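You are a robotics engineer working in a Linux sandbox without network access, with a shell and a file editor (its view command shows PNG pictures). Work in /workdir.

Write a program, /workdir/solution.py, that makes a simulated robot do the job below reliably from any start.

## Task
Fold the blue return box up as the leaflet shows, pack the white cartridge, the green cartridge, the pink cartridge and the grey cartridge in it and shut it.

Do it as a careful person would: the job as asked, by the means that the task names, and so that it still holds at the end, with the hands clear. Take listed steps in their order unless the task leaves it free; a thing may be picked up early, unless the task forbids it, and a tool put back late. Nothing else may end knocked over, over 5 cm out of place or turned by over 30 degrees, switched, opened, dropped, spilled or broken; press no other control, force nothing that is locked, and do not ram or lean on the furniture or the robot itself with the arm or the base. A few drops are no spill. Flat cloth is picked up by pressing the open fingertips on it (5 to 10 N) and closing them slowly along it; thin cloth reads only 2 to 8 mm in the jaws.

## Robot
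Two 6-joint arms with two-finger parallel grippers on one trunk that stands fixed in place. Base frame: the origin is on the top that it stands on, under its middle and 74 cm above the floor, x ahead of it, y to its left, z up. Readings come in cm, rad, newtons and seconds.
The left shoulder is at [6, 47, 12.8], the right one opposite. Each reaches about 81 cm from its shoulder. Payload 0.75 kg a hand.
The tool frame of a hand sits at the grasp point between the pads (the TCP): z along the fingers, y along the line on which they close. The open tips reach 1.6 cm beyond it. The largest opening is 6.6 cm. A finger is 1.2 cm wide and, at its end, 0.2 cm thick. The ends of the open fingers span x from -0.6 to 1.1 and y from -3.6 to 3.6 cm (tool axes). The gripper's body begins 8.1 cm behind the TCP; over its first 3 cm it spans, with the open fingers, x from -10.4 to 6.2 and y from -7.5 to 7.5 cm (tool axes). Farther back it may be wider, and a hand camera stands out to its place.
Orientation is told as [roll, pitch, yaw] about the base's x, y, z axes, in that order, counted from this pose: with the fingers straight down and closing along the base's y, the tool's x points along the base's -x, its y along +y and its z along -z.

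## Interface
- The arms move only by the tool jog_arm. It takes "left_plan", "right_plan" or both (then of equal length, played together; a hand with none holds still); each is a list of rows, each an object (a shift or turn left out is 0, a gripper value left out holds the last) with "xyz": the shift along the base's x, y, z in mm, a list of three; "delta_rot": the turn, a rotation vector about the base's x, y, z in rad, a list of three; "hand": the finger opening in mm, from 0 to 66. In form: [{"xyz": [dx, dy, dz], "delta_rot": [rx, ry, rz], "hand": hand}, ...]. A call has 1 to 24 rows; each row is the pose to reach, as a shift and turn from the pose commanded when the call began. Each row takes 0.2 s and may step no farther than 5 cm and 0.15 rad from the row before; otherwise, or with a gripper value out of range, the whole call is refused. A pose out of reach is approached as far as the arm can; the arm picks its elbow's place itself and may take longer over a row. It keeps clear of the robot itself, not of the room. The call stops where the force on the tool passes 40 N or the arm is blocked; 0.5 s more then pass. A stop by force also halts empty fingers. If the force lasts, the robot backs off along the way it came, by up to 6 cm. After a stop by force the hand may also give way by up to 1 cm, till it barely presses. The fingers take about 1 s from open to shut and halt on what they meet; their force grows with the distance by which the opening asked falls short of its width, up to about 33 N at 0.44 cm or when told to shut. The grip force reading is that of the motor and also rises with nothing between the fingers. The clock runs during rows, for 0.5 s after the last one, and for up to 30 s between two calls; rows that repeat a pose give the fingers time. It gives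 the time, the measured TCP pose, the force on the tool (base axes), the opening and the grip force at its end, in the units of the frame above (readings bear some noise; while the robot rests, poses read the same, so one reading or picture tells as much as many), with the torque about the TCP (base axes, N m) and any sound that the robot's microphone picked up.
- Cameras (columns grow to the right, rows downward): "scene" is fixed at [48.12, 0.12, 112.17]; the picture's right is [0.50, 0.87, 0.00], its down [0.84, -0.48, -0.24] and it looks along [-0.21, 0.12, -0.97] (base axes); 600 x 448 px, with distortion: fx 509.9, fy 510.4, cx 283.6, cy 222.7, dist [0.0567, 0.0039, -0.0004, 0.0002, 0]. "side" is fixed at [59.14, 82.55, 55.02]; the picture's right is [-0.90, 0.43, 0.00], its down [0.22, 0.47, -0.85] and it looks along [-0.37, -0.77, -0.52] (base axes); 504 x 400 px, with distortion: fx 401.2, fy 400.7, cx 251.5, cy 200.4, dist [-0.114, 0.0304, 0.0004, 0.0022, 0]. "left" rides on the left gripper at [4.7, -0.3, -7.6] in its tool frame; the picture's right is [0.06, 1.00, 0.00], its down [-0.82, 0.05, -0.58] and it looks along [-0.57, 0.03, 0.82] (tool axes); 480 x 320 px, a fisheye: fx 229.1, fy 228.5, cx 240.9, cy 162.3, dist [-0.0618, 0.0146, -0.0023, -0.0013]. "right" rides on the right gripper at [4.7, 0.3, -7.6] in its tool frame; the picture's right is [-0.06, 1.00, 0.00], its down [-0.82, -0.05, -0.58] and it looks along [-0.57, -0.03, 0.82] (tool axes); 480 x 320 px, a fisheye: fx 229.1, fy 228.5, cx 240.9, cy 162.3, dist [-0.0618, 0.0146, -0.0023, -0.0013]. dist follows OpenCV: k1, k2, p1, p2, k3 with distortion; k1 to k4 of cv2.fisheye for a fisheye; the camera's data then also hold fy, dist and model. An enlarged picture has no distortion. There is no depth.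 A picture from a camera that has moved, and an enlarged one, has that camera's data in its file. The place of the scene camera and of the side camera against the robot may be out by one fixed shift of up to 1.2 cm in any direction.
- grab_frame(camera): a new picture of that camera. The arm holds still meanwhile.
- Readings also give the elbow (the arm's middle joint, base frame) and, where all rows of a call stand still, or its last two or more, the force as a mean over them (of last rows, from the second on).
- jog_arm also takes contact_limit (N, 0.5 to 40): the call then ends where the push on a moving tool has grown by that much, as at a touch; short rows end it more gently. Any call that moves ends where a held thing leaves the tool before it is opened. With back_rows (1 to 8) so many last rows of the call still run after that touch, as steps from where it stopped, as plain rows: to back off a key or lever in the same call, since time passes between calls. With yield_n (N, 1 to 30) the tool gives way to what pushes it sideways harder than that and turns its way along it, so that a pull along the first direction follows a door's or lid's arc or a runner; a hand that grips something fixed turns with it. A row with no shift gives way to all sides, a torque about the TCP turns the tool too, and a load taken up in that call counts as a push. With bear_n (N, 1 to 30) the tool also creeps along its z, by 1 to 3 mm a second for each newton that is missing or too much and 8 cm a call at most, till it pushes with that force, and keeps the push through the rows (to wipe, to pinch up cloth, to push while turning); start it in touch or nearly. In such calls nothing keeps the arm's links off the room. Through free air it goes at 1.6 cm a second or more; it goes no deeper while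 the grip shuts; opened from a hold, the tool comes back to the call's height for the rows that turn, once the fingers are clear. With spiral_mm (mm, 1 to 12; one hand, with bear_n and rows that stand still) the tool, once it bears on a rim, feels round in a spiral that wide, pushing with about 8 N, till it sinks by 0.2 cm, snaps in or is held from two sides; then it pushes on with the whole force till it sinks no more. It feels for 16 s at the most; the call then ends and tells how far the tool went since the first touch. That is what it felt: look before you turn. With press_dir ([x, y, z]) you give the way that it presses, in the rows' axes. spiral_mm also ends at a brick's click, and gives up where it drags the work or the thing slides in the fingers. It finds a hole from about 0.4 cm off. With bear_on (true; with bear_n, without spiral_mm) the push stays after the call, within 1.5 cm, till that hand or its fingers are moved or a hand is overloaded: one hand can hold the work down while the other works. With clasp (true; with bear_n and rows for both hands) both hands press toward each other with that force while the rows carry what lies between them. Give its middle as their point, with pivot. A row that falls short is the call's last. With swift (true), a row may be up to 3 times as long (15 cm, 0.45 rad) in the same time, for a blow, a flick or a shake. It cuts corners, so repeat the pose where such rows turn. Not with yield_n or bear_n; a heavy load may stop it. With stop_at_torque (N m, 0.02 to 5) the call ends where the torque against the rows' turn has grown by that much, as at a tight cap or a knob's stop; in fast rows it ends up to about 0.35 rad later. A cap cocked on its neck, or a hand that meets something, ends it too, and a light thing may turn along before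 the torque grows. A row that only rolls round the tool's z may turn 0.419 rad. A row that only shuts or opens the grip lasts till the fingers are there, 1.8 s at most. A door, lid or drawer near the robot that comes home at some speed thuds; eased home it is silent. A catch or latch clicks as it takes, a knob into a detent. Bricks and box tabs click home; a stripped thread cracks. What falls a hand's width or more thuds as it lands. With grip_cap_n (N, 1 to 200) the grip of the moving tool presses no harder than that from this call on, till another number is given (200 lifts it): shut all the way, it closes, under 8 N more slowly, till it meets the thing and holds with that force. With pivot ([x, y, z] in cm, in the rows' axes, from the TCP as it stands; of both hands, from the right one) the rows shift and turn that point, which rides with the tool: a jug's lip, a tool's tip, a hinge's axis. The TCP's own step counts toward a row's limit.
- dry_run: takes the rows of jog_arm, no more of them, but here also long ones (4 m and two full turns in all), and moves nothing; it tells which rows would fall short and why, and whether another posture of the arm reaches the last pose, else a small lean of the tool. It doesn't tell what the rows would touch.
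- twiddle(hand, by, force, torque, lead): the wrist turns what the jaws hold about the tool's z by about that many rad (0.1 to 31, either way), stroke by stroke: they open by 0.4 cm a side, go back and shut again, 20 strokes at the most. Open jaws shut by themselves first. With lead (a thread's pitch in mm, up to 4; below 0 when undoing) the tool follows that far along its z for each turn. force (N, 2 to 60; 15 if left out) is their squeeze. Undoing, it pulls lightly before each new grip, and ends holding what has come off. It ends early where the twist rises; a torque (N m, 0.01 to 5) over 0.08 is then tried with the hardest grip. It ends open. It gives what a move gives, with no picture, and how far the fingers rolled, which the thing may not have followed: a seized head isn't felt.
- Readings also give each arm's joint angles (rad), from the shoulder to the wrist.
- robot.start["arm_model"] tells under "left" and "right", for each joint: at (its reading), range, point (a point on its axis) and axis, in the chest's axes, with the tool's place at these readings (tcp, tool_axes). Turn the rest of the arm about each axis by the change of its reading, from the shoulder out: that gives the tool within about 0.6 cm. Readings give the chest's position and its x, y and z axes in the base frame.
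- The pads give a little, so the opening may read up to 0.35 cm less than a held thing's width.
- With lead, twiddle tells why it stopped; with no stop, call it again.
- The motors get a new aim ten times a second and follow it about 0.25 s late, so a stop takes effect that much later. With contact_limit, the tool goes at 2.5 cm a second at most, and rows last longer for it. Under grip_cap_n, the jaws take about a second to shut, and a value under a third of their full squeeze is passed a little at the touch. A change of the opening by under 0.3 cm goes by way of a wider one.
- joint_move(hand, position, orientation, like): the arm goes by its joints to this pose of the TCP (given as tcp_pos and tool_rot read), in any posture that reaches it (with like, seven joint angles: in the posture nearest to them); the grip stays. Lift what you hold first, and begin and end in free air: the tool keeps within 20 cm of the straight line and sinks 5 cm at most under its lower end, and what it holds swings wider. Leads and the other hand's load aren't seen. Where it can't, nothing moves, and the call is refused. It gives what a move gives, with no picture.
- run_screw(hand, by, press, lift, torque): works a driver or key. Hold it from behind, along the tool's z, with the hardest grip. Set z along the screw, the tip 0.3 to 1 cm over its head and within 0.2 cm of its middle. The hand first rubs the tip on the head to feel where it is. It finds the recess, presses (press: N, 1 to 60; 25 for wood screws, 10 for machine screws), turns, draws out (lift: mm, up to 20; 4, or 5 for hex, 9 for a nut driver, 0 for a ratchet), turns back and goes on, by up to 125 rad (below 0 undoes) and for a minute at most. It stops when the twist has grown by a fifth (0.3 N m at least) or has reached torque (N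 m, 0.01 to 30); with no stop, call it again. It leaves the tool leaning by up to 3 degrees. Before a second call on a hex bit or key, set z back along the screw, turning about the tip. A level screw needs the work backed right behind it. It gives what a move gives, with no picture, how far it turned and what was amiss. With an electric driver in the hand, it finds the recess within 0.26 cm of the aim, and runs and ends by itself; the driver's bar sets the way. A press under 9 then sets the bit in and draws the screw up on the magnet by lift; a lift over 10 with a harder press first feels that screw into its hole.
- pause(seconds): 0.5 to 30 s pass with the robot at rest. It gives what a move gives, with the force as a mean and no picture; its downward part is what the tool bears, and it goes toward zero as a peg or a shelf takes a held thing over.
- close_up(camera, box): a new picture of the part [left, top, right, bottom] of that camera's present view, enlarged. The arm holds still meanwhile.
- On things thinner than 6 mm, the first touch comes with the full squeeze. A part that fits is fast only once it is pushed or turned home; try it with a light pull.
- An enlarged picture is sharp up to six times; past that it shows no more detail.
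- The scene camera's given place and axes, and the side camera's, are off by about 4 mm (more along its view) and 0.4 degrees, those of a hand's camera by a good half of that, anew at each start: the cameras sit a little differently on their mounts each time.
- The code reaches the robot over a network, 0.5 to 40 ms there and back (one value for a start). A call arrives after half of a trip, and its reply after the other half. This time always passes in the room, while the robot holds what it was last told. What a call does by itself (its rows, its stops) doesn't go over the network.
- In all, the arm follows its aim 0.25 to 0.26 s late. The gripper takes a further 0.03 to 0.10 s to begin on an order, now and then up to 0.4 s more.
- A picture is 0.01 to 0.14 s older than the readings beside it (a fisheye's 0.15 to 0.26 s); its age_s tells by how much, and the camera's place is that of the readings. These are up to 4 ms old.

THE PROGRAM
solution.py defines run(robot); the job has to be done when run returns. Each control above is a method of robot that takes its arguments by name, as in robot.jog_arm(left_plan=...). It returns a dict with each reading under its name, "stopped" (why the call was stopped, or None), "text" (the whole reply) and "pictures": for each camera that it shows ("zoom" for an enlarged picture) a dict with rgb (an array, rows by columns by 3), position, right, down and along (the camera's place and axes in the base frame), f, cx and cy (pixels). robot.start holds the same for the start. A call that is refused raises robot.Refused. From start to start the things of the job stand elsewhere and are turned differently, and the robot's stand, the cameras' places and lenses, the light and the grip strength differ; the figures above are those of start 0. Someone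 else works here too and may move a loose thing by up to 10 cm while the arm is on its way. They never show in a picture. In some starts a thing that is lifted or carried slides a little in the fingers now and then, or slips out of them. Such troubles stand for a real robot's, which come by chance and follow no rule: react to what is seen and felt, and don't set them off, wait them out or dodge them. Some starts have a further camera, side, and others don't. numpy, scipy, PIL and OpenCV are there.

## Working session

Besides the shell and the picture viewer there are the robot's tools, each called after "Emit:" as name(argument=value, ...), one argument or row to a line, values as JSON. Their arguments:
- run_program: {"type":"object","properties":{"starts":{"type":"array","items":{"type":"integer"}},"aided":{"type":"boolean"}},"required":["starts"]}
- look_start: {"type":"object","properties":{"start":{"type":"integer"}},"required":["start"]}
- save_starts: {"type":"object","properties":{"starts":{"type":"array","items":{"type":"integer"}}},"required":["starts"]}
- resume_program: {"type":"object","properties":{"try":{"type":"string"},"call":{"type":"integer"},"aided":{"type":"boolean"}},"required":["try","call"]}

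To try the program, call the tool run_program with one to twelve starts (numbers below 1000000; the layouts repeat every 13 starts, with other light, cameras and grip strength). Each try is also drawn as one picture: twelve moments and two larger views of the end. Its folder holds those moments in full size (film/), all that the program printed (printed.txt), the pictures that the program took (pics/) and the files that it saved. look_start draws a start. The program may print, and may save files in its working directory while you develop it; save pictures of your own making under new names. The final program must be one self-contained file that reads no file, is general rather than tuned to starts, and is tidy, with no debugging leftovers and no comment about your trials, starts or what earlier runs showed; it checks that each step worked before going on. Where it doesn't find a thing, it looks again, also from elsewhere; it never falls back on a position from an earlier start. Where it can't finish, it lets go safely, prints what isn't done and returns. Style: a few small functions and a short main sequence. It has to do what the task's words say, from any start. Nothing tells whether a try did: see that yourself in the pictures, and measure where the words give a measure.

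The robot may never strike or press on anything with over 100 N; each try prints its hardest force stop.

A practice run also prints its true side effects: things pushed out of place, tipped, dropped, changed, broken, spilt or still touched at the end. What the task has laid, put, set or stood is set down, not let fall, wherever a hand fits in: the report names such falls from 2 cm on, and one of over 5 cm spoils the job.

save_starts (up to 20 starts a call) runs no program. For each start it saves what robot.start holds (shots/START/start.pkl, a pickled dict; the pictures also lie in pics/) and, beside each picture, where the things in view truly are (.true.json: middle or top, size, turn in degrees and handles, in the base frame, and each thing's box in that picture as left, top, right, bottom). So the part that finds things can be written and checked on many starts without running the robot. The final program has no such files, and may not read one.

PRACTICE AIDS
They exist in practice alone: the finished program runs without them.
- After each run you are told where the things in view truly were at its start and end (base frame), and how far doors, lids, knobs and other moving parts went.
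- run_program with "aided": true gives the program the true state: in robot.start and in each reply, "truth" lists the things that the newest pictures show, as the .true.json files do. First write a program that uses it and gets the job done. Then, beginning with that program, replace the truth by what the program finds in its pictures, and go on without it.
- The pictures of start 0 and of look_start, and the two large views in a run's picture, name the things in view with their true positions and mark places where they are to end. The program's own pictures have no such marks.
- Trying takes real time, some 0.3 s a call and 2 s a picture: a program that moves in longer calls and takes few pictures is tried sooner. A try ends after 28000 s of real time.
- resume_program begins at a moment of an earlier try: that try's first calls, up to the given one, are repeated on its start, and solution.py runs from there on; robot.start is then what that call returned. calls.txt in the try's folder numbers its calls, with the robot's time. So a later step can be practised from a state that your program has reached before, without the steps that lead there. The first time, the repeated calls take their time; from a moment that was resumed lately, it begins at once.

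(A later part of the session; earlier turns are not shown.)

```bash
cd /workdir; cat dev/n/2_vision.py
```

```text
# ---------------------------------------------------------------- the box

CARD = .3


def box_panels():
    """name -> (parent, a point on the crease, the direction away from it, outline), all in the flat blank."""
    def mirrored(half):
        return half + [(-u, v) for u, v in reversed(half)]
    panels = {
        "base": (None, (0, 0), (1, 0), mirrored([(10.8, -6.65), (10.8, 6.65)])),
        "front": ("base", (0, -6.65), (0, -1),
                  mirrored([(.4, -12), (.85, -12.35), (1.1, -13.03), (10.6, -13.03), (10.6, -6.65)])),
        "back": ("base", (0, 6.65), (0, 1), mirrored([(10.6, 6.65), (10.6, 13.03)])),
        "lid": ("back", (0, 13.03), (0, 1), mirrored([(9.85, 13.03), (9.85, 26.05)])),
        "tuck": ("lid", (0, 26), (0, 1), mirrored([(9.45, 26), (9.4, 30), (8.85, 31.25), (7.5, 31.8)]))}
    ear = [(10.47, 7), (16.45, 7), (16.83, 7.35), (16.83, 11.2), (14.37, 12.56), (10.47, 12.84)]
    wing = [(9.73, 13.27), (10.7, 13.4), (11.6, 13.8), (12.95, 15), (14.15, 16.8), (15.2, 18.8), (15.2, 23.5),
            (9.73, 25.4)]
    for end in (1, -1):
        for name, parent, crease, outline in (
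                ("outer", "base", 10.8, [(10.8, -6.83), (17.2, -6.83), (17.2, 6.83), (10.8, 6.83)]),
                ("top", ("outer", end), 17.13, [(17.13, -6.4), (17.77, -6.4), (17.77, 6.4), (17.13, 6.4)]),
                ("inner", ("top", end), 17.77, [(17.77, -6.4), (24.05, -6.1), (24.05, 6.1), (17.77, 6.4)]),
                ("back ear", "back", 10.47, ear),
                ("front ear", "front", 10.47, [(u, -v) for u, v in ear]),
                ("wing", "lid", 9.73, wing)):
            panels[name, end] = parent, (end * crease, 0), (end, 0), [(end * u, v) for u, v in outline]
    return panels


PANELS = box_panels()
STENCILS = np.array([cv2.fillPoly(np.zeros((700, 700), np.uint8), [np.int32(np.round((np.array(outline) + 35) * 10))], 1)
                     for *_, outline in PANELS.values()])


def on_panel(index, points):
    """Whether points of the flat blank lie on the panels with these numbers."""
    cell = np.clip(np.round((points[..., :2] + 35) * 10), 0, 699).astype(int)
    return STENCILS[index, cell[..., 1], cell[..., 0]] > 0


def rim_points():
    """Points round every panel of the flat blank: panel's number, place, outward direction, whether on a cut edge."""
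    rows = []
    for index, (*_, outline) in enumerate(PANELS.values()):
        corners = np.array(outline, np.float32)
        way = np.sign(cv2.contourArea(corners, True))
        for a, b in zip(corners, np.roll(corners, -1, 0)):
            count = max(1, int(np.linalg.norm(b - a) / .4))
            out = way * unit([b[1] - a[1], a[0] - b[0], 0])
            rows += [(index, [*a + (b - a) * (k + .5) / count, CARD / 2], out) for k in range(count)]
    index, points, out = map(np.array, zip(*rows))
    return index, points, out, ~on_panel(np.arange(len(PANELS))[:, None], points + .12 * out).any(0)


RIM_PANEL, RIM, RIM_OUT, RIM_CUT = rim_points()


class Box:
    """Where the box lies (u runs along its length, v toward its lid) and by how many degrees its panels are folded."""

    def __init__(self, x, y, yaw, folds=None):
        self.place, self.folds = np.array([x, y, yaw], float), dict(folds or {})
        self.R, self.origin = rot(Z * np.radians(yaw)), np.array([x, y, 0.])
        self.U, self.V = self.R[:, 0], self.R[:, 1]

    def __call__(self, u, v, z):
        return self.origin + self.R @ [u, v, z]

    def folded(self, folds):
        return Box(*self.place, self.folds | folds)

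    def frames(self):
        """For every panel, the turn and shift that take it from the flat blank to where it is."""
        frames = {None: (self.R, self.origin)}
        turns = rot([np.radians(self.folds.get(name, 0)) * np.array([away[1], -away[0], 0])
                     for name, (_, _, away, _) in PANELS.items()])
        for (name, (parent, crease, *_)), turn in zip(PANELS.items(), turns):
            (R, t), crease = frames[parent], np.array([*crease, CARD / 2])
            frames[name] = R @ turn, t + R @ (crease - turn @ crease)
        return [np.array(part) for part in zip(*map(frames.get, PANELS))]

    def rim(self):
        """The rim points, their outward directions and the normals of their panels."""
        R, t = (part[RIM_PANEL] for part in self.frames())
        return np.einsum("nij,nj->ni", R, RIM) + t, np.einsum("nij,nj->ni", R, RIM_OUT), R[:, :, 2]

    def depth(self, eye, points):
        """How far from the eye the lines of sight through these points meet the card."""
        R, t = self.frames()
        start, rays = np.einsum("kji,kj->ki", R, eye - t)[:, None], unit(points - eye) @ R
        far = (CARD / 2 - start[..., 2]) / (rays[..., 2] + 1e-9)
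        met = (far > 0) & on_panel(np.arange(len(PANELS))[:, None], start + far[..., None] * rays)
        return np.where(met, far, np.inf).min(0)


# ---------------------------------------------------------------- seeing

class View:
    """A picture with its camera's place."""

    def __init__(self, picture, pose=None):
        self.picture = picture
        self.eye, self.axes = pose or (np.array(picture["position"]),
                                       np.column_stack([picture[key] for key in ("right", "down", "along")]))

    def pixels(self, points):
        x, y, z = np.moveaxis((points - self.eye) @ self.axes, -1, 0)
        lens, k = self.picture, self.picture.get("dist")
        if lens.get("model") == "fisheye":
            angle = np.arctan2(np.hypot(x, y), z)
            scale = angle * np.polyval([*k[::-1], 1], np.minimum(angle, 1.5)**2) / (np.hypot(x, y) + 1e-9)
        else:
            scale = 1 / np.maximum(z, .001)
            if k is not None:
                scale = scale * np.polyval([k[4], k[1], k[0], 1], np.minimum((x * x + y * y) * scale**2, 1))
        return np.stack([lens["f"] * x * scale + lens["cx"], lens.get("fy", lens["f"]) * y * scale + lens["cy"]], -1)

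    def colours(self, points):
        """The colours at a table of points; black outside the picture."""
        return cv2.remap(np.float32(self.picture["rgb"]), np.float32(self.pixels(points)), None, cv2.INTER_LINEAR)


def blueness(rgb):
    return (rgb[..., 2] - rgb[..., 0]) / (rgb[..., 2] + rgb[..., 0] + 12)


def find_edges(view, box, reach, among=True):
    """Looks for the end of the blue near the rim points where it should show.

    Returns their numbers, their shifts to the face in view, and the planes of sight through the edges found."""
    points, out, normal = box.rim()
    face = normal * np.sign(((view.eye - points) * normal).sum(1))[:, None]
    points = points + CARD / 2 * face
    far, sight = np.linalg.norm(points - view.eye, axis=1), unit(points - view.eye)
    across = unit(np.cross(sight, np.cross(out, normal)))
    cut_shows = RIM_CUT & ((out * sight).sum(1) < -.3)
    across *= np.sign((across * (out - face * cut_shows[:, None])).sum(1))[:, None]
    behind = box.depth(view.eye, points + .5 * across) - far
    shows = among & (box.depth(view.eye, points) > far - .1) & (np.isinf(behind) | cut_shows & (behind > 1))
    index = np.nonzero(shows & (sight @ view.axes[:, 2] > .4) & (far > 4))[0]
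    if not len(index):
        return index, np.zeros((0, 3)), np.zeros((0, 3))
    points, across, along = points[index], across[index], np.cross(out, normal)[index]
    step = np.maximum(.5 * far[index] / view.picture["f"], .04)[:, None]
    at = np.arange(-int(reach / step.min()) - 5, int(reach / step.min()) + 6) * step
    rgb = sum(view.colours((points + k * along)[:, None] + at[..., None] * across[:, None]) for k in (-.15, 0, .15)) / 3
    blue, excess, at = blueness(rgb), rgb[..., 2] - rgb[..., 0], at[:, 4:-4]
    ends = (blue[:, :-8] > .2) & (blue[:, 8:] < .12) & (rgb[:, 8:, 0] > np.maximum(rgb[:, :-8, 0] + 10, 55))
    drop = (excess[:, 2:-6] - excess[:, 6:-2]) * ends * (np.abs(at) <= reach)
    best = (drop * (1 - .5 * np.abs(at) / reach)).argmax(1)[:, None]
    peak = np.take_along_axis(drop, best, 1)
    weight = np.maximum(drop - peak / 2, 0) * (np.abs(np.arange(drop.shape[1]) - best) < 4)
    edge = points + ((weight * at).sum(1) / (weight.sum(1) + 1e-9))[:, None] * across
    planes = unit(np.cross(edge - view.eye, along)) @ view.axes / (.07 + step)
    found = peak[:, 0] > 8
    return index[found], CARD / 2 * face[index[found]], planes[found]


def fit(world, start, spread, reaches):
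    """Adjusts numbers till the box and views made of them by world() agree; returns them and how many points do."""
    values = start = np.array(start, float)
    for reach in reaches:
        box, views = world(values)
        edges, soft = [find_edges(view, box, reach) for view in views], max(1, 2 * reach)

        def misfit(trial):
            box, views = world(trial)
            rim = box.rim()[0]
            off = np.concatenate([(((rim[index] + face - view.eye) @ view.axes) * planes).sum(1)
                                  for view, (index, face, planes) in zip(views, edges)])
            return np.r_[np.sign(off) * soft * np.sqrt(np.log1p((off / soft)**2)), (trial - start) / spread]
        result = least_squares(misfit, values, x_scale=spread, max_nfev=10)
        values = result.x
    return values, int((np.abs(result.fun[:-len(start)]) < 1.1).sum())


def track(views, box):
    """The box's place and folds, from a near guess."""
    def world(values):
        return Box(*values[:3], dict(zip(box.folds, values[3:]))), views
    return world(fit(world, [*box.place, *box.folds.values()], [2, 2, 6] + [4] * len(box.folds), (1.6, .8, .4))[0])[0]


def level_grid(middle, half, cell, height):
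    """A table of points on a level square."""
    steps = np.arange(-half, half, cell)
    return np.stack(np.broadcast_arrays(middle[0] + steps[:, None], middle[1] + steps, height), -1)


def search(view, box, turns):
    """The box's rough place anywhere on the table, from its silhouette, trying these turns from its last yaw."""
    grid = level_grid((25, 0), 60, .5, CARD)
    rgb = view.colours(grid)
    seen = np.float32(np.where(blueness(rgb) > .22, 1, np.where(rgb[..., 0] > 90, -1, -.1)))
    best = (-np.inf,)
    for turn in turns:
        points = Box(*box.place + [0, 0, turn], box.folds).rim()[0] - view.eye
        cells = (view.eye - points * view.eye[2] / points[:, 2:] - box.origin)[:, 1::-1] / .5 + 70
        shape = np.zeros((141, 141), np.float32)
        for index in range(len(PANELS)):
            cv2.fillPoly(shape, [np.int32(np.round(cells[RIM_PANEL == index]))], 1)
        score = cv2.matchTemplate(seen, 2 * shape - cv2.dilate(shape, np.ones((9, 9))), cv2.TM_CCORR)
        i, j = np.unravel_index(score.argmax(), score.shape)
        best = max(best, (score[i, j] / shape.sum(), *grid[i + 70, j + 70, :2], box.place[2] + turn))
    return Box(*best[1:], box.folds)


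def support(views, box):
    """How many separate bits of the edges in the views this box accounts for."""
    total, points = 0, box.rim()[0]
    for view in views:
        rays = unit(points[find_edges(view, box, .25)[0]] - view.eye) * np.linalg.norm(view.eye - box.origin)
        total += len(np.unique(np.round(rays / .7), axis=0))
    return total


def measure(views, expected, unsure):
    """The box in these views, the last of which shows all of it. Unsure panels are tried at the angles given."""
    box = track(views, expected)
    rough = search(views[-1], expected, range(-32, 33, 4))
    if np.abs(rough.place - box.place).max() > 2:
        box = max(box, track(views, rough), key=lambda box: support(views, box))
    for name, angles in unsure.items():
        box = max((box.folded({name: angle}) for angle in angles), key=lambda box: support(views, box))
    return track(views, box) if unsure else box


CELL, CARTRIDGE_TOP, SLIT_PITCH = .08, 2.5, .46
Cartridge = namedtuple("Cartridge", "top along colour score")


def grille(degrees):
    """A cartridge's top with its eight dark slits, and the part of that picture that it fills."""
    along, across, _ = np.moveaxis(level_grid((0, 0), 30.5 * CELL, CELL, 0) @ rot(Z * np.radians(degrees)), -1, 0)
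    slits = (np.abs(along) < 4 * SLIT_PITCH) * (np.abs(across) < .9) * (.7 - np.cos(2 * np.pi * along / SLIT_PITCH))
    return np.float32(-slits), np.float32((np.abs(along) / 2.3)**4 + (np.abs(across) / 1.4)**4 < 1)


def find_cartridges(view, middle, half):
    """The cartridges that lie within a square of the table."""
    grid = level_grid(middle, half + 2.5, CELL, CARTRIDGE_TOP)
    rgb = view.colours(grid)
    grey, turns, scores = rgb.mean(2) - 128, np.arange(0, 180, 6), []
    for pattern, mask in map(grille, turns):
        pattern = mask * (pattern - pattern[mask > 0].mean())
        match, total, squares = (cv2.matchTemplate(image, part, cv2.TM_CCORR)
                                 for image, part in ((grey, pattern), (grey, mask), (grey**2, mask)))
        scores.append(match / np.linalg.norm(pattern) / np.sqrt(squares - total**2 / mask.sum() + 16 * mask.sum()))
    scores, found = np.array(scores), []
    best = scores.max(0)
    while best.max() > .55:
        i, j = np.unravel_index(best.argmax(), best.shape)
        weights = np.maximum(scores[:, i, j] - .7 * best[i, j], 0)
        turn = np.angle(weights @ np.exp(2j * np.radians(turns))) / 2
        found.append(Cartridge(grid[i + 30, j + 30], rot(Z * turn)[:, 0],
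                               np.percentile(rgb[i + 16:i + 45, j + 16:j + 45], 70, (0, 1)), best[i, j]))
        cv2.circle(best, (int(j), int(i)), int(2.8 / CELL), 0, -1)
    return found


def on_hand(picture, told, twists, errors):
    """The view of a hand's camera, given the pose read, its joints' twists and the arm's errors."""
    view, (p, R) = View(picture), twisted(told, twists @ errors[:6] + np.r_[errors[6:9], 0, 0, 0])
    eye = p + R @ ((view.eye - told[0]) @ told[1] + errors[9:12])
    return View(picture, (eye, R @ rot(errors[12:]) @ told[1].T @ view.axes))


ERROR_SPREAD = np.r_[[.04] * 6, [1.] * 3, [.3] * 3, [.005] * 3]


def arm_errors(shots, box):
    """An arm's errors, from its camera's shots of the flat blank."""
    return fit(lambda errors: (box, [on_hand(*shot, errors) for shot in shots]), np.zeros(15), ERROR_SPREAD,
               (4, 2.5, 1.2, .6, .3))


class Worker(Bot):
    """The robot with its eyes, and what it knows of the box."""

    def __init__(self, robot):
        super().__init__(robot)
        self.box, self.scene_rise = None, 0.

    def scene_view(self, points=None, margin=0):
        """The scene camera's view, enlarged round these points if any are given."""
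        if points is None:
            self.scene = picture = self.call("grab_frame", camera="scene")["pictures"]["scene"]
        else:
            pixels = View(self.scene).pixels(np.vstack([points + margin * way for way in (X, -X, Y, -Y)]))
            size = self.scene["rgb"].shape[1::-1]
            box = np.r_[np.clip(pixels.min(0), 0, np.subtract(size, 40)), np.clip(pixels.max(0), 40, size)]
            picture = self.call("close_up", camera="scene", box=box.astype(int).tolist())["pictures"]["zoom"]
        view = View(picture)
        return View(picture, (view.eye + self.scene_rise * Z, view.axes))

    def shot(self, side):
        """A hand camera's picture, with the pose read and the joints' twists."""
        arm = self.arms[side]
        self.call("pause", seconds=.5)
        return self.call("grab_frame", camera=side)["pictures"][side], arm.told, joints(side, arm.told, arm.raised)[1]

    def hand_view(self, side):
        return on_hand(*self.shot(side), self.arms[side].errors)

    def expect(self, folds):
        self.box = self.box.folded(folds)

    def look(self, *sides, unsure=None):
        """Measures the box's place anew, and the folds of the unsure panels; returns how far it has moved."""
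        views = [self.hand_view(side) for side in sides] + [self.scene_view(self.box.rim()[0], 7)]
        box = measure(views, self.box, unsure or {})
        moved = np.linalg.norm((box.place - self.box.place) * [1, 1, .2])
        self.box = Box(*box.place, self.box.folds | {name: box.folds[name] for name in unsure or {}})
        return moved
```

```bash
cd /workdir; cat dev/n/3_steps.py | head -420
```

```text
# ---------------------------------------------------------------- moves that many steps share

END = {LEFT: 1, RIGHT: -1}  # the end of the box, along u, at which each hand works


def check(condition, trouble):
    if not condition:
        raise Failed(trouble)


def attempt(step, bot, *args):
    """Does a step, and again from where it left off if it fails."""
    for _ in range(2):
        try:
            return step(bot, *args)
        except Failed as trouble:
            print(f"Trying again: {trouble}.")
    return step(bot, *args)


def park(bot, side):
    bot.swing(side, (np.array([26, 44 * END[side], 26.]), aimed(-Z, X)))


def approach(bot, side, pose, gap, raised=False, via=9 * Z):
    """Brings a hand to pose(box), in free air, and looks at the box from there; again if it has moved."""
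    bot.swing(side, shifted(pose(bot.box), via), raised)
    bot.look()
    for _ in range(3):
        bot.move(side, [shifted(pose(bot.box), via), pose(bot.box)], gap)
        bot.settle(side)
        if bot.look(side) < 1.5:
            return bot.box
        bot.shift(side, via)
    raise Failed("the box does not stay in place")


def release(bot, side, gap=4.):
    """Lets go of a wall held from above."""
    bot.move(side, [bot.arms[side].pose])
    bot.grip(side, gap)
    bot.shift(side, 7 * Z, 11 * Z + 14 * END[side] * Y + 3 * X)


def hold_front(bot, side, facing=1):
    """Grips the front wall from above, which stands it upright; the gripper's bulky side faces its own end or not."""
    def pose(box, up=0):
        outward = END[side] * box.U
        return backed((box(3 * END[side], -6.65, 4.6), aimed(slope(-outward, 78), facing * outward)), up)
    box = approach(bot, side, lambda box: shifted(pose(box, 5.5), -.6 * box.V), 3.8, via=5 * Z + 8 * END[side] * Y)
    bot.move(side, [shifted(pose(box), -.6 * box.V)], step=1)
    bot.play({side: line(bot.arms[side].aim, pose(box), rows=5)}, {side: np.linspace(3.3, 1, 5)})
    if not .1 < bot.grip(side) < .6:
        release(bot, side)
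        raise Failed("the front wall is not in the jaws")
    bot.expect({"front": 90})


def drag(bot, side, goal):
    """Slides the box to a place by the wall that this hand holds."""
    bot.look()
    for _ in range(3):
        box, (p, R) = bot.box, bot.arms[side].pose
        places = np.linspace(box.place, goal.place, 4 + int(np.abs((goal.place - box.place) * [1, 1, .3]).max()))
        path = [(place(*(p - box.origin) @ box.R), place.R @ box.R.T @ R) for place in starmap(Box, places)]
        bot.move(side, path[:1])
        bot.play({side: path}, bear_n=2, press_dir=DOWN)
        bot.box = Box(*goal.place, box.folds)
        if bot.look() < 1.2:
            return
    raise Failed("the box does not slide to its place")


def pry(bot, side, edge, inward, R):
    """Bends a flat flap up: a fingertip on the table is pushed against its edge and raised."""
    bot.move(side, [tip_at(edge - .8 * inward + .9 * Z, R, OPEN)])
    bot.bear(side, 2)
    bot.shift(side, 1.2 * inward, step=.3)
    bot.play({side: [bot.arms[side].aim] * 6}, {side: np.linspace(5.5, 1.2, 6)})
    bot.shift(side, 1.3 * inward + 2.6 * Z, step=.4)
    bot.shift(side, -5.5 * inward + 1.2 * Z, gap=4, step=1)


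# ---------------------------------------------------------------- getting ready

HOME = Box(27, -16, 90)


def find_blank(bot):
    view = bot.scene_view()
    bot.box = track([view], search(view, Box(25, 0, 0), range(0, 360, 4)))
    check(support([view], bot.box) > 60, "the flat box is not in sight")


def on_blank(box, side, z):
    """The pose in which a hand's shut fingers press on its end of the flat blank."""
    if side == LEFT:
        return tip_at(box(15, 0, z), aimed(slope(-Y, 72), X))
    return tip_at(box(-21, 0, z), aimed(slope(Y, 80), -Y + .3 * X))


def square_up(bot):
    """Both hands press on the ends of the blank and slide it to where it is folded."""
    for side in (RIGHT, LEFT):
        bot.swing(side, on_blank(bot.box, side, 14))
    bot.look()
    box = bot.box
    for side in SIDES:
        bot.move(side, [on_blank(box, side, 14), on_blank(box, side, 3.5)], 0)
        bot.settle(side)
        bot.move(side, [on_blank(box, side, 1.5)])
        bot.bear(side, 4, 10)
    way = [Box(*box.place + (HOME.place - box.place) * [share**.7, share**.7, share]) for share in np.linspace(0, 1, 21)]
    bot.play({side: [shifted(bot.arms[side].aim, on_blank(place, side, 0)[0] - on_blank(box, side, 0)[0])
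                     for place in way] for side in SIDES}, bear_n=4, press_dir=DOWN)
    for side in SIDES:
        bot.shift(side, 3 * Z, 13 * Z, gap=OPEN)
    park(bot, LEFT)
    bot.box = HOME
    bot.look()
    check(np.all(np.abs(bot.box.place - HOME.place) < [2, 2.5, 6]), "the flat box did not slide to its place")


def calibrate_scene(bot):
    """Finds how far the scene camera's height is out, from the size of the blank."""
    view = bot.scene_view(bot.box.rim()[0], 4)

    def world(values):
        return Box(*values[:3]), [View(view.picture, (view.eye + values[3] * Z, view.axes))]
    values, _ = fit(world, [*bot.box.place, 0], [2, 2, 6, 2], (.8, .4))
    bot.box, bot.scene_rise = Box(*values[:3]), bot.scene_rise + values[3]


def calibrate(bot, side):
    """Finds an arm's errors by looking at the blank in several postures."""
    out, shots = END[side] * Y, []
    for dip, mount, far, high, raised in ((90, X, 7, 12, False), (70, -X, 5, 12, False), (30, -out - Z, 13, 16, False),
                                          (35, X, 17, 9, False), (70, out, 7, 12, False), (50, Z, 12, 12, True)):
        try:
            bot.swing(side, tip_at(27 * X - 5 * Y + far * out + high * Z, aimed(slope(-out, dip), mount)), raised)
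        except bot.robot.Refused:
            continue
        shots.append(bot.shot(side))
    check(bot.look() < .5, "the box was moved while the arm measured it")
    errors, count = arm_errors(shots, bot.box)
    check(len(shots) > 3 and count > 500, f"the {side} hand's camera does not see the box")
    bot.arms[side].errors = errors
    bot.arms[side].learn()


def hold_blank(bot):
    box = approach(bot, RIGHT, lambda box: on_blank(box, RIGHT, 4), 0)
    bot.move(RIGHT, [on_blank(box, RIGHT, 1)])
    bot.bear(RIGHT, 6, bear_on=True)


# ---------------------------------------------------------------- folding the box

WALL = {1: "back", -1: "front"}  # by their side along v


def ear_grip(box, wall, angle):
    """The left hand's pose on a wall's ear as the wall folds; the ear's bend keeps the gripper off the table."""
    bend = np.radians(np.interp(angle, [0, 45, 90, 175], [40, 42, 5, -36]))
    skew = np.radians(np.interp(angle, [30, 80], [-14 if wall < 0 else -3, 21]))
    up, inner = slope(wall * box.V, -angle), slope(wall * box.V, -angle - 90)
    ear = np.cos(bend) * box.U + np.sin(bend) * inner
    return box(10.47, wall * 6.65, .15) + 4.1 * up + 2.8 * ear, aimed(-np.cos(skew) * ear - np.sin(skew) * up, up)


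def fold_wall(bot, wall):
    """Folds the front or back wall by its ear, far enough past upright that it springs back to nearly that."""
    def axes(box):
        return aimed(slope(-box.U, 33) - .15 * (wall < 0) * box.V, wall * box.V)
    name, ear = WALL[wall], (WALL[wall] + " ear", 1)
    box = approach(bot, LEFT, lambda box: tip_at(box(18, wall * 9.4, 3), axes(box), OPEN), OPEN, True, 9 * Z + 3 * Y)
    pry(bot, LEFT, box(16.83, wall * 9.4, 0), -box.U, axes(box))
    bot.look(LEFT, unsure={ear: range(0, 41, 4)})
    box = bot.box
    hold = ear_grip(box, wall, 0)
    below = backed(hold, -TIP)[0] * [1, 1, 0]
    bot.move(LEFT, [tip_at(below + far * box.U + high * Z, axes(box), 4) for far, high in ((8, 2), (7, .9))], 4)
    bot.settle(LEFT)
    bot.move(LEFT, [tip_at(below + .6 * box.U + .8 * Z, axes(box), 4)], step=.8)
    bot.play({LEFT: line(bot.arms[LEFT].aim, hold, rows=6)}, {LEFT: np.linspace(3.4, 0, 6)})
    gripped = bot.grip(LEFT) > .1
    if gripped:
        bot.play({LEFT: [ear_grip(box, wall, angle) for angle in range(5, 156, 5)]})
        if wall < 0:
            bot.bear(LEFT, 18, 8)
        bot.play({LEFT: [ear_grip(box, wall, angle) for angle in range(150, 89, -5)]})
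        bot.expect({name: 78, ear: 0} | ({"lid": 0, "tuck": 0} if wall > 0 else {}))
    bot.grip(LEFT, 3)
    bot.shift(LEFT, 7 * box.U + 3 * Z, 12 * box.U + 8 * Z)
    check(gripped, f"the {name} wall's ear is not in the jaws")
    bot.look(LEFT, unsure={name: range(0, 96, 2)})
    check(bot.box.folds[name] > 60, f"the {name} wall does not stand")


def ears(end, angle):
    return {(name + " ear", end): angle for name in WALL.values()}


def push_ears(bot, side):
    """Sweeps both ears of an end inward, past square, with the shut fingers."""
    def pose(box, u, v, z):
        return tip_at(box(END[side] * u, v, z), aimed(slope(-END[side] * box.U, 38), Z))
    box = approach(bot, side, lambda box: pose(box, 21, -8, 6), 0, True, 6 * Z + 3 * END[side] * Y)
    way = (19, 10.5, 4), (14.3, 10.3, 3.3), (14, 6, 3.3), (12, 4, 3.5), (9.5, 4, 3.5), (7.5, 5, 3.5), (9, 3.5, 4), (19, 2, 5)
    bot.move(side, [pose(box, u, wall * v, z) for wall in (-1, 1) for u, v, z in way] + [pose(box, 21, 0, 10)], step=1.5)
    bot.expect(ears(END[side], 70))
    bot.look(side, unsure={"back": range(56, 91, 2)} | ears(END[side], range(0, 101, 4)))


def at_end(box, side, u, z, dip, gap):
    """The pose for working on an end wall, by the place of the outer fingertip."""
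    outward = END[side] * box.U
    return tip_at(box(END[side] * u, -.5, z), aimed(slope(-outward, dip), -box.V), gap, outward - Z)


def pry_end(bot):
    """Bends the edge of the flat flap at the left end up from the table."""
    box = approach(bot, LEFT, lambda box: at_end(box, LEFT, 25, 3, 33, OPEN), OPEN)
    pry(bot, LEFT, box(24.05, 0, 0), -box.U, at_end(box, LEFT, 0, 0, 33, 0)[1])
    bot.look(LEFT, unsure={("inner", 1): range(0, 41, 4)})
    check(bot.box.folds["inner", 1] > 8, "the end flap's edge has not come up")


def tilt_box(bot, degrees):
    """The left hand, which grips the finished end wall, tilts the other end of the box up."""
    box, (p, R) = bot.box, bot.arms[LEFT].pose
    turn, foot = rot(box.V * np.radians(degrees)), box(10.8, 0, 0)
    p = foot + turn @ (box(10.45, (p - foot) @ box.V, p[2]) - foot)
    bot.play({LEFT: line(bot.arms[LEFT].aim, (p, turn @ aimed(-Z, -box.V)), rows=4)})


def lift_end(bot, side):
    """Lifts the flap at an end against the ears, between the open jaws, so that it springs back only halfway."""
    end, outer = END[side], ("outer", END[side])
    box = approach(bot, side, lambda box: at_end(box, side, 27, 4, 40, OPEN), OPEN, via=3 * Z)
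    edge = box.rim()[0][RIM_PANEL == list(PANELS).index(("inner", end)), 2].max()
    entry = np.clip(edge - 1.3, .8, 3.2)
    bot.move(side, [at_end(box, side, 25.5, entry, 40, OPEN)])
    bot.settle(side)
    if side == RIGHT:
        tilt_box(bot, 4)
    bot.move(side, [at_end(box, side, 22, min(entry, 1.6), 40, OPEN)], step=.9)
    if side == RIGHT:
        tilt_box(bot, -1)
    arc = [(10.8 + 8.2 * np.cos(angle), .15 + 8.2 * np.sin(angle), 36) for angle in np.radians([30, 55, 75, 92, 65])]
    keys = [(22, min(entry, 1.6), 40), (19, 1, 40), *arc, (20, 4, 36), (27, 5, 36)]
    bot.follow(side, [(*key, OPEN) for key in keys], lambda *key: at_end(box, side, *key))
    bot.look(side, unsure={outer: range(0, 61, 3), ("inner", end): range(0, 61, 4)})
    bot.shift(side, 8 * Z + 3 * end * Y)
    check(bot.box.folds[outer] > 28, "the end flap does not stay up")


def lie_across_ears(bot):
    """The right hand's open fingers pull the back wall upright by its ear, and hold both walls down by their ears."""
    def pose(box, v, z):
        R = aimed(slope(box.U, 12), Z)
        return box(-11.7, v, z) - R @ [1.2, 0, -.9], R
    box = bot.box
    bot.move(RIGHT, [shifted(pose(box, 2, 9.5), -7 * box.U), pose(box, 3.6, 9.3)], 6)
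    bot.settle(RIGHT)
    bot.move(RIGHT, [pose(box, 3.6, 7.9)])
    bot.bear(RIGHT, 2)
    start = bot.arms[RIGHT].aim
    bot.play({RIGHT: line(start, shifted(start, -4.5 * box.V - .9 * Z), .35)}, bear_n=3, press_dir=DOWN)
    bot.bear(RIGHT, 7, bear_on=True)
    bot.look(unsure={"back": range(60, 95, 2)})


def crease_ears(bot, side):
    """Presses each ear of an end flat against its wall, so that it springs back to square."""
    end, walls = END[side], list(WALL)[::-1]

    def pose(box, wall, u, v, z=3.3):
        return tip_at(box(end * u, wall * v, z), aimed(slope(box.V, 55 if wall > 0 else 90), -box.V))
    approach(bot, side, lambda box: pose(box, -1, 15.5, 1.5, 10), 0, via=5 * Z + 3 * end * Y)
    for reach in 5.3, 5.9, 6.4:
        box = bot.box
        for wall in walls:
            bot.move(side, [pose(box, wall, 15.5, 1.5, 12), pose(box, wall, 15.5, 1.5, 8)])
            bot.settle(side)
            way = (15.5, 1.5), (10.5, 2.4), (8.3, 3.3), (7, 4.4), (6.6, reach), (6.7, 3.5), (6.7, 2.5, 9), (6.7, 2.5, 12)
            bot.move(side, [pose(box, wall, *point) for point in way], step=1.2)
        bot.move(side, [pose(box, 1, 20, -2, 14)])
        bot.expect(ears(end, 90))
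        bot.look(side, unsure=ears(end, range(40, 121, 4)) | {("outer", end): range(0, 46, 3)})
        walls = [wall for wall in walls if bot.box.folds[WALL[wall] + " ear", end] < 85]
        if not walls:
            return
    check(min(map(bot.box.folds.get, ears(end, 0))) > 78, "an ear does not stay in")


def roll_end(bot, side):
    """Stands an end's outer wall up, rolls its inner wall over the ears and squeezes the two together."""
    end, arm = END[side], bot.arms[side]
    keys = [(26, 4.2, 35, 1), (20, 3.8, 35, 1.2), (17.9, 3.8, 35, 4.3), (14, 3.9, 35, 5.5), (11.5, 3.7, 35, 5.5),
            (11.4, 3.7, 55, 4.6), (11.9, 4.5, 75, 4.2), (12, 4.3, 85, 3.9), (12, 3.5, 90, 3.6), (11.8, 2.5, 90, 3),
            (11.5, 2, 90, 2.3), (11.2, 2, 90, 1.4)]
    box = approach(bot, side, lambda box: at_end(box, side, *keys[0]), 1)
    bot.clicked = False
    for a, b in zip(keys, keys[1:]):
        stopped = bot.follow(side, [a, b], lambda *key: at_end(box, side, *key))
        check(not stopped and np.linalg.norm(arm.pose[0] - arm.aim[0]) < 1.5, "the inner wall does not go in")
    bot.grip(side, .92)
    bot.shift(side, -Z, step=.1)
    bot.grip(side, 2.5)
    bot.shift(side, 9 * Z)
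    bot.expect({("outer", end): 90, ("top", end): 88, ("inner", end): 91} | ears(end, 90))
    press_home(bot, side)


def press_home(bot, side):
    """Presses on the top of a rolled end wall till its tabs click into the base."""
    box = bot.box
    R = aimed(-Z, END[side] * box.U)
    bot.move(side, [tip_at(box(END[side] * 10.4, -1, 10), R, finger=Z)], 3)
    bot.settle(side)
    bot.shift(side, -2.4 * Z)
    bot.bear(side, 8, 10)
    bot.shift(side, 4 * Z)
    check(bot.clicked, "the tabs have not clicked")


def hold_end(bot):
    """The left hand, which is over the finished end wall, grips it."""
    bot.look(LEFT)
    box = bot.box
    pose = box(10.45, -.5, 4.4), aimed(-Z, -box.V)
    bot.move(LEFT, [backed(pose, 6)], 3)
    bot.settle(LEFT)
    bot.move(LEFT, [pose], step=1)
    check(.5 < bot.grip(LEFT) < 1.4, "the end wall is not in the jaws")


def fold_box(bot):
    hold_blank(bot)
    calibrate(bot, LEFT)
    fold_wall(bot, 1)
    fold_wall(bot, -1)
    bot.shift(RIGHT, 12 * Z)
    hold_front(bot, RIGHT)
    bot.bear(RIGHT, 8, bear_on=True)
    push_ears(bot, LEFT)
    pry_end(bot)
    lift_end(bot, LEFT)
    park(bot, LEFT)
    drag(bot, RIGHT, Box(28, -4, 90))
    release(bot, RIGHT)
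    hold_front(bot, LEFT)
    bot.bear(LEFT, 10, bear_on=True)
    push_ears(bot, RIGHT)
    lie_across_ears(bot)
    release(bot, LEFT)
    crease_ears(bot, LEFT)
    lift_end(bot, LEFT)
    roll_end(bot, LEFT)
    hold_end(bot)
    bot.shift(RIGHT, 4 * Z, 8 * Z - 8 * Y)
    drag(bot, LEFT, Box(27, 4, 90))
    tilt_box(bot, -1)
    crease_ears(bot, RIGHT)
    lift_end(bot, RIGHT)
    roll_end(bot, RIGHT)
    bot.shift(RIGHT, 3 * Z - 20 * Y)
    park(bot, RIGHT)


# ---------------------------------------------------------------- packing

HUES = {"white": (0, 0, 1), "green": (-1, 1, 0), "pink": (1, -1, 0), "grey": (-1, -1, -1)}
SLOTS = [(-4.7, 3.2), (1.7, 3.2), (-1.7, -2.2), (4.7, -2.2)] + [(u, v) for v in (3.2, .5, -2.2) for u in range(-5, 6)]


def leaning(point, along):
    """The pose for a cartridge that lies along a direction; the gripper leans toward that end."""
    return point + .6 * along, aimed(slope(-along, 73), along)


def survey(bot):
    """The cartridges in the box and those outside it; the left hand's camera looks for any that are missing."""
    park(bot, LEFT)
    bot.look()
    box, found = bot.box, []

    def add(view, middle):
        found.extend([new for new in find_cartridges(view, middle, 16)
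                      if all(np.linalg.norm(new.top - old.top) > 2 for old in found)])
    for middle in (30, 38), (28, 8), (8, 28), (28, -22):
        if len(found) < len(HUES):
            add(bot.scene_view(level_grid(middle, 16, 3.9, 2).reshape(-1, 3), 4), middle)
    for x, y, toward in (32, 42, X), (32, 26, X), (14, 26, -Y), (*box.origin[:2], -box.V):
        if len(found) < len(HUES):
            bot.swing(LEFT, leaning(np.array([x, y, 14]), toward))
            add(bot.hand_view(LEFT), (x, y))
    check(len(found) == len(HUES), "a cartridge is not in sight")
    inside = [np.all(np.abs((one.top - box.origin) @ box.R)[:2] < [9, 5.5]) for one in found]
    return [list(compress(found, np.equal(inside, where))) for where in (True, False)]


def pick(bot, cartridge):
    """Grips a cartridge across its middle, after a look from close by, and lifts it."""
    def pose(cartridge, up):
        away = np.sign(cartridge.along @ (unit(cartridge.top - SHOULDER[LEFT]) + .3 * X))
        return shifted(leaning(cartridge.top, away * cartridge.along), (up - .1) * Z)
    bot.swing(LEFT, pose(cartridge, 12))
    for _ in range(3):
        bot.move(LEFT, [pose(cartridge, 9), pose(cartridge, 4.5)], 5.4)
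        bot.settle(LEFT)
        near = find_cartridges(bot.hand_view(LEFT), cartridge.top, 4)
        near = [one for one in near if np.abs(unit(one.colour) - unit(cartridge.colour)).max() < .1]
        check(near, "the cartridge is no longer where it was")
        before, cartridge = cartridge, min(near, key=lambda one: np.linalg.norm(one.top - cartridge.top))
        if np.linalg.norm(cartridge.top - before.top) < 1:
            break
```

```bash
cd /workdir; tail -n +421 dev/n/3_steps.py; cat dev/n/4_main.py; cat dev/n/dbg.py; cat dev/n/lg.sh
```

```text
    bot.move(LEFT, [pose(cartridge, 2.5), pose(cartridge, 0)], step=1)
    held = 3 < bot.grip(LEFT) < 3.8
    if not held:
        bot.grip(LEFT, 5.4)
    bot.shift(LEFT, 3 * Z, 9.5 * Z)
    check(held, "the cartridge is not in the jaws")


def put_in(bot, packed):
    """Sets the held cartridge down on a free spot of the box's floor."""
    def room(slot):
        ends = bot.box(*slot, CARTRIDGE_TOP) + np.outer([-1, 0, 1], bot.box.V)
        return min([4.2] + [np.linalg.norm(ends - one.top - k * one.along, axis=1).min()
                            for one in packed for k in (-1, 0, 1)])

    def pose(up):
        return leaning(bot.box(*slot, 2.3 + up), -bot.box.V)
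    slot = max(SLOTS, key=room)
    bot.move(LEFT, [shifted(pose(9.5), -6 * bot.box.V), pose(9)], step=2)
    bot.look(LEFT)
    bot.move(LEFT, [pose(9), pose(3.5)], step=2)
    bot.settle(LEFT)
    if bot.arms[LEFT].gap > 2.5:
        bot.move(LEFT, [pose(.8 if room(slot) > 3.5 else 2.6)], step=1)
        bot.bear(LEFT, 2, 6)
    bot.grip(LEFT, 4.4)
    bot.shift(LEFT, 4 * Z, 10 * Z - 2 * bot.box.V, 13 * Z - 12 * bot.box.V, step=2)


def pack(bot):
    """Packs the cartridges in the order of their names."""
    drag(bot, LEFT, Box(27, -1, 145))
    release(bot, LEFT, 3)
    for _ in range(3 * len(HUES)):
        packed, loose = survey(bot)
        if not loose:
            return
        ordered = []
        for hue in HUES.values():
            ordered.append(max((one for one in packed + loose if all(one is not other for other in ordered)),
                               key=lambda one: one.colour @ hue))
        try:
            pick(bot, next(one for one in ordered if any(one is other for other in loose)))
            put_in(bot, packed)
        except Failed as trouble:
            print(f"Trying again: {trouble}.")
    raise Failed("a cartridge is still outside the box")


# ---------------------------------------------------------------- shutting the box

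def lid_axes(box, angle):
    """The lid's hinge, and the directions up the lid and out of its inner face when it leans forward by an angle."""
    hinge = box(0, 6.65, .15) + 6.38 * slope(box.V, -box.folds["back"])
    return hinge, slope(-box.V, angle - 90), slope(-box.V, angle)


def at_wing(box, side, angle, u, up, out, turn, gap):
    """The pose with the lid's side between the jaws, by the place of the fingertip in front of the lid."""
    hinge, S, N = lid_axes(box, angle)
    outward, turn = END[side] * box.U, np.radians(turn)
    R = aimed(-np.cos(turn) * outward - np.sin(turn) * N - .27 * S, S)
    return tip_at(hinge + u * outward + up * S + out * N, R, gap, N)


def at_tuck(box, angle, fold, radius=4.2):
    """The pose in which the right hand's shut fingers push the tuck flap to a fold."""
    hinge, S, N = lid_axes(box, angle)
    c, s = np.cos(np.radians(fold)), np.sin(np.radians(fold))
    point = hinge + 6 * box.U + 13 * S + radius * (c * S + s * N) + .6 * (s * S - c * N)
    return tip_at(point, aimed(slope(box.U, 65) + .2 * box.V, -box.V))


def lean(box):
    return box.folds["back"] + box.folds["lid"] - 90


def pinch_wing(bot, side):
    """Sweeps a wing round with one finger while the other backs the lid, and pinches it flat on the lid."""
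    keys = [(17.5, 6.2, -2.8, 0, 6), (12.9, 6.2, -2.8, 0, 6), (12.9, 6.2, -1, 0, 6), (12.8, 6.2, 2.3, 12, 6),
            (12.4, 6.2, 3.7, 30, 6), (11.3, 6.4, 4.4, 45, 6), (9.9, 7, 4.5, 32, 6), (8.2, 8, 3.7, 10, 6),
            (7.3, 9, 3, 0, 4.8), (7.3, 9.3, .6, 0, 1.1)]
    bot.look(unsure={"back": range(80, 95, 2), "lid": range(-10, 21, 2)})
    box = approach(bot, side, lambda box: at_wing(box, side, lean(box), *keys[0]), 6, True, 2 * Z + 2 * END[side] * Y)
    bot.follow(side, keys, lambda *key: at_wing(box, side, lean(box), *key))
    if not .45 < bot.grip(side) < .9:
        leave_wing(bot, side)
        raise Failed("the wing is not pinched against the lid")
    bot.expect({("wing", END[side]): 170})


def leave_wing(bot, side):
    """Lets go of the lid and its wing, and measures how far the wing springs back."""
    box, wing = bot.box, ("wing", END[side])
    keys = [(7.3, 9.3, .6, 0, 1.1), (7.3, 9, 3, 0, 4.8), (13, 9, 3, 0, 4.8), (19, 9, 3, 0, 4.8)]
    bot.follow(side, keys, lambda *key: at_wing(box, side, lean(box), *key))
    bot.look(side, unsure={wing: range(0, 121, 4)})
    return bot.box.folds[wing]


def fold_wing(bot, side):
    pinch_wing(bot, side)
    check(leave_wing(bot, side) > 86, "the wing springs back too far")


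def tuck_in(bot):
    """The left hand lowers the lid by its pinched wing while the right folds the tuck flap in behind the front wall."""
    def lid(angles):
        return [at_wing(box, LEFT, angle, 7.3, 9.3, .45, 0, .7) for angle in angles]
    box = bot.box
    bot.play({LEFT: lid(np.linspace(lean(box), 46, 24))})
    bot.expect({"lid": 136 - box.folds["back"]})
    bot.swing(RIGHT, shifted(at_tuck(box, 46, -35), 5 * Z - 10 * box.U))
    bot.look(RIGHT, unsure={"lid": range(30, 61, 2), "tuck": range(0, 61, 4)})
    seen = bot.box
    bot.move(RIGHT, [at_tuck(seen, 46, -35, 4.5)], 0)
    bot.settle(RIGHT)
    bot.play({RIGHT: [at_tuck(seen, 46, fold) for fold in range(-30, 137, 4)]})
    bot.play({LEFT: lid(range(48, 65, 2)), RIGHT: [at_tuck(seen, angle, 136) for angle in range(48, 65, 2)]})
    bot.play({LEFT: lid(range(66, 75, 2))})
    bot.shift(RIGHT, 2 * Z - 2.5 * box.V, 7 * Z - 4 * box.V - 6 * box.U, step=1.5)
    bot.grip(LEFT, 1.6)
    bot.move(LEFT, [backed(bot.arms[LEFT].aim, 5)], step=.5)
    bot.shift(LEFT, 8 * box.U + 5 * Z)
    bot.expect({"lid": 75, "tuck": 100, ("wing", 1): 92})
    bot.look(LEFT, unsure={"lid": range(20, 95, 2)})
    check(bot.box.folds["lid"] > 66, "the tuck flap has not gone in")


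def press_lid(bot):
    """Presses the lid down on the walls, and sees that it stays there."""
    def pose(box, z):
        return tip_at(box(0, -4, z), aimed(slope(box.U, 55), -box.V))
    box = approach(bot, RIGHT, lambda box: pose(box, 13), 0, via=3 * Z)
    bot.move(RIGHT, [pose(box, 10)], step=1)
    bot.bear(RIGHT, 8, 24)
    bot.shift(RIGHT, 7 * Z, 12 * Z - 15 * box.U)
    bot.expect({"lid": 90, "tuck": 90})
    bot.look(RIGHT, LEFT, unsure={"lid": range(50, 95, 2)})
    check(lean(bot.box) > 85, "the lid does not stay down")


def shut(bot):
    attempt(hold_front, bot, LEFT, -1)
    drag(bot, LEFT, Box(29, -1, 90))
    bot.bear(LEFT, 14, bear_on=True)
    attempt(fold_wing, bot, RIGHT)
    bot.shift(RIGHT, 6 * Z - 4 * Y)
    release(bot, LEFT)
    attempt(hold_front, bot, RIGHT)
    drag(bot, RIGHT, Box(28, -4, 90))
    bot.bear(RIGHT, 14, bear_on=True)
    attempt(pinch_wing, bot, LEFT)
    release(bot, RIGHT)
    tuck_in(bot)
    attempt(press_lid, bot)


def run(robot):
    bot = Worker(robot)
    find_blank(bot)
    square_up(bot)
    calibrate_scene(bot)
    calibrate(bot, RIGHT)
    fold_box(bot)
    pack(bot)
    shut(bot)


# ================================================================ DEBUG
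import pickle, functools, traceback, copy
np.set_printoptions(precision=2, suppress=True, linewidth=200)
D = {"n": 0, "truth": {}, "off": np.zeros(3), "looks": [], "states": {}, "depth": 0}
NAMES = {"front wall": "front", "back wall": "back", "lid": "lid", "tuck flap": "tuck"}
for _s, _e in (("left", -1), ("right", 1)):
    for _a, _b in (("outer wall", "outer"), ("wall top", "top"), ("inner wall", "inner"), ("front ear", "front ear"), ("back ear", "back ear"), ("lid wing", "wing")):
        NAMES[_s + " " + _a] = (_b, _e)
def short(k): return k[0].upper() if isinstance(k, str) else "".join(w[0] for w in k[0].split()) + "+-"[k[1] < 0]
def log(*a): print(D["n"], *a, file=open("log.txt", "a"))
_call = Bot.call
def dbg_call(s, name, **kw):
    D["n"] += 1
    try: r = _call(s, name, **kw)
    except Exception as e:
        log("REFUSED", name, str(e)[:150]); raise
    for t in r.get("truth") or []: D["truth"][t["name"].replace("blue return box ", "")] = t | {"n": D["n"]}
    if "left_tcp_pos" in r: D["last"] = r
    if name in ("jog_arm", "joint_move", "pause"):
        for l in r.get("text", "").split("\n"):
            if l.strip() and not re.match(r"t:|left_|right_|chest|(left|right) joints allow|stops so far", l): log("  !", l[:170])
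    return r
Bot.call = dbg_call
def true_state(since):
    T = {k: t for k, t in D["truth"].items() if t["n"] > since}
    t = T.get("blue return box")
    return (np.array([*t["centre"][:2], t["yaw"]]) if t else None), {NAMES[k]: t["now"] for k, t in T.items() if k in NAMES and "now" in t}, (t or {}).get("tilt")
_sv, _hv, _look = Worker.scene_view, Worker.hand_view, Worker.look
def sv(s, *a, **k):
    v = _sv(s, *a, **k); D.setdefault("views", []).append(v); return v
def hv(s, *a, **k):
    v = _hv(s, *a, **k); D.setdefault("views", []).append(v); return v
def pack_view(v): return ({k: (cv2.imencode(".png", x)[1] if k == "rgb" else x) for k, x in v.picture.items()}, v.eye, v.axes)
def look(s, *sides, unsure=None):
    n0, before = D["n"], s.box; D["views"] = []
    r = _look(s, *sides, unsure=unsure)
    place, folds, tilt = true_state(n0)
    if place is not None and not s.box.folds and not s.arms[LEFT].errors.any(): D["off"] = (s.box.place - place) * [1, 1, 0]
    err = "" if place is None else f"err {(s.box.place - place - D['off']).round(1)}" + (f" tilt {tilt}" if tilt else "")
    log("   look", "".join(x[0] for x in sides), s.box.place.round(1), err, " ".join(f"{short(k)}={v:.0f}" + (f"/{folds[k]:.0f}" if k in folds else "") for k, v in s.box.folds.items()),
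        " ".join(f"{short(k)}=/{v:.0f}" for k, v in folds.items() if k not in s.box.folds and abs(v) > 3))
    pickle.dump({"n": D["n"], "step": D.get("step"), "views": [pack_view(v) for v in D["views"]], "before": (before.place, before.folds), "after": (s.box.place, s.box.folds), "unsure": unsure,
                 "truth": (place, folds), "off": D["off"]}, open("looks.pkl", "ab"))
    return r
Worker.scene_view, Worker.hand_view, Worker.look = sv, hv, look
_grip, _bear, _play = Bot.grip, Bot.bear, Bot.play
def state(s, h):
    a = s.arms[h]; b = s.box
    return f"{h[0]} tip {((a.pose[0] + a.pose[1] @ [.25, 0, TIP] - b.origin) @ b.R).round(1)} F {np.round(D['last'][h + '_ft_force'])} gap {a.gap}"
def peek(s, *hands):
    n0 = D["n"]; s.call("grab_frame", camera="scene"); place, folds, tilt = true_state(n0)
    ch = {k: v for k, v in folds.items() if abs(v - D.setdefault("seen", {}).get(k, 0)) > 1.5}; D["seen"].update(ch)
    log("     peek", "" if place is None else (place + D["off"] - s.box.place).round(1), tilt or "", *[state(s, h) for h in hands], " ".join(f"{short(k)}={v:.0f}" for k, v in ch.items()))
def grip_(s, h, gap=0.):
    r = _grip(s, h, gap); log("   grip", gap, state(s, h)); return r
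def bear_(s, h, f, *a, **k):
    r = _bear(s, h, f, *a, **k); log("   bear", f, state(s, h)); return r
def play_(s, paths, *a, **k):
    r = _play(s, paths, *a, **k)
    if any(D.get("step", "").startswith(x) for x in PEEK.split()) and max(map(len, paths.values())) > 2: peek(s, *paths)
    for h in paths:
        e = s.arms[h].pose[0] - paths[h][-1][0]
        if np.linalg.norm(e) > 1. and "bear_n" not in k: log("   lag", (e @ s.box.R).round(1), state(s, h))
    return r
Bot.grip, Bot.bear, Bot.play = grip_, bear_, play_
def snap(bot):
    arms = {h: {k: v for k, v in vars(a).items()} for h, a in bot.arms.items()}
    D["states"][D["n"]] = copy.deepcopy({"arms": arms, "box": (bot.box.place, bot.box.folds) if bot.box else None, "off": D["off"],
                                         "more": {k: v for k, v in vars(bot).items() if k not in ("robot", "arms", "box", "scene")}})
    pickle.dump(D["states"], open("state.pkl", "wb"))
def traced(f):
    @functools.wraps(f)
    def g(bot, *a, **k):
        D["step"] = f.__name__ + str([x if isinstance(x, (str, int, float)) else x.top[:2].round(1).tolist() if hasattr(x, 'top') else '.' for x in a]); snap(bot)
        log(">>", D["step"], "t", round(D.get("last", {}).get("t", 0)))
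        try: return f(bot, *a, **k)
        except Failed as e:
            log("FAILED", f.__name__, e); raise
        finally: snap(bot)
    return g
for _n in STEPS.split():
    if _n in globals(): globals()[_n] = traced(globals()[_n])
_run = run
def resumed(robot):
    bot = Worker(robot); D["n"], st = pickle.loads(RESUME); D["last"] = robot.start
    for h, a in bot.arms.items(): vars(a).update(st["arms"][h])
    bot.box = Box(*st["box"][0], st["box"][1]); D["off"] = st["off"]; vars(bot).update(st["more"]); bot.scene_view()
    return bot
def run(robot):
    try:
        if RESUME: rest(resumed(robot))
        else: _run(robot)
    except Failed as e: print("FAILED", D["n"], D.get("step"), e)
    except Exception: print(traceback.format_exc()[-700:])
#!/bin/bash
# lg.sh RUN [from-call [to-call]] : log, showing only folds that changed
python3 - "$@" <<'P'
import sys,glob,re
a=sys.argv; lo=int(a[2]) if len(a)>2 else 0; hi=int(a[3]) if len(a)>3 else 1e9; last={}
for l in open(sorted(glob.glob(f'/workdir/runs/{a[1]}*'))[0]+'/log.txt'):
    l=l.rstrip(); n=int(l.split()[0])
    if ' look ' in l:
        def f(m):
            k,e,t=m[1],m[2],m[3]; old=last.get(k,(None,None)); last[k]=(e,t or old[1])
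            return m[0] if e!=old[0] or t and (old[1] is None or abs(int(t)-int(old[1]))>2) else ''
        l=re.sub(r' ([a-zA-Z]+[+-]?)=(-?\d*)(?:/(-?\d+))?',f,l)
        m=re.search(r'err \[(.*?)\]',l)
        if m and all(abs(float(x))<t for x,t in zip(m[1].split(),(.25,.25,1))):
            l=l.replace(m[0],'')
            if '=' not in l and 'tilt' not in l and last.get('pl') and all(abs(float(x)-y)<t for x,y,t in zip(re.search(r'\[(.*?)\]',l)[1].split(),last['pl'],(.4,.4,1.5))): continue
        last['pl']=[float(x) for x in re.search(r'\[(.*?)\]',l)[1].split()]
    if lo<=n<=hi: print(re.sub(r'\. ',' ',re.sub(r' +',' ',l)).replace('.]',']').replace('[ ','[').replace(' ]',']').replace('; the commanded pose is now the measured one','')[:170])
P
```

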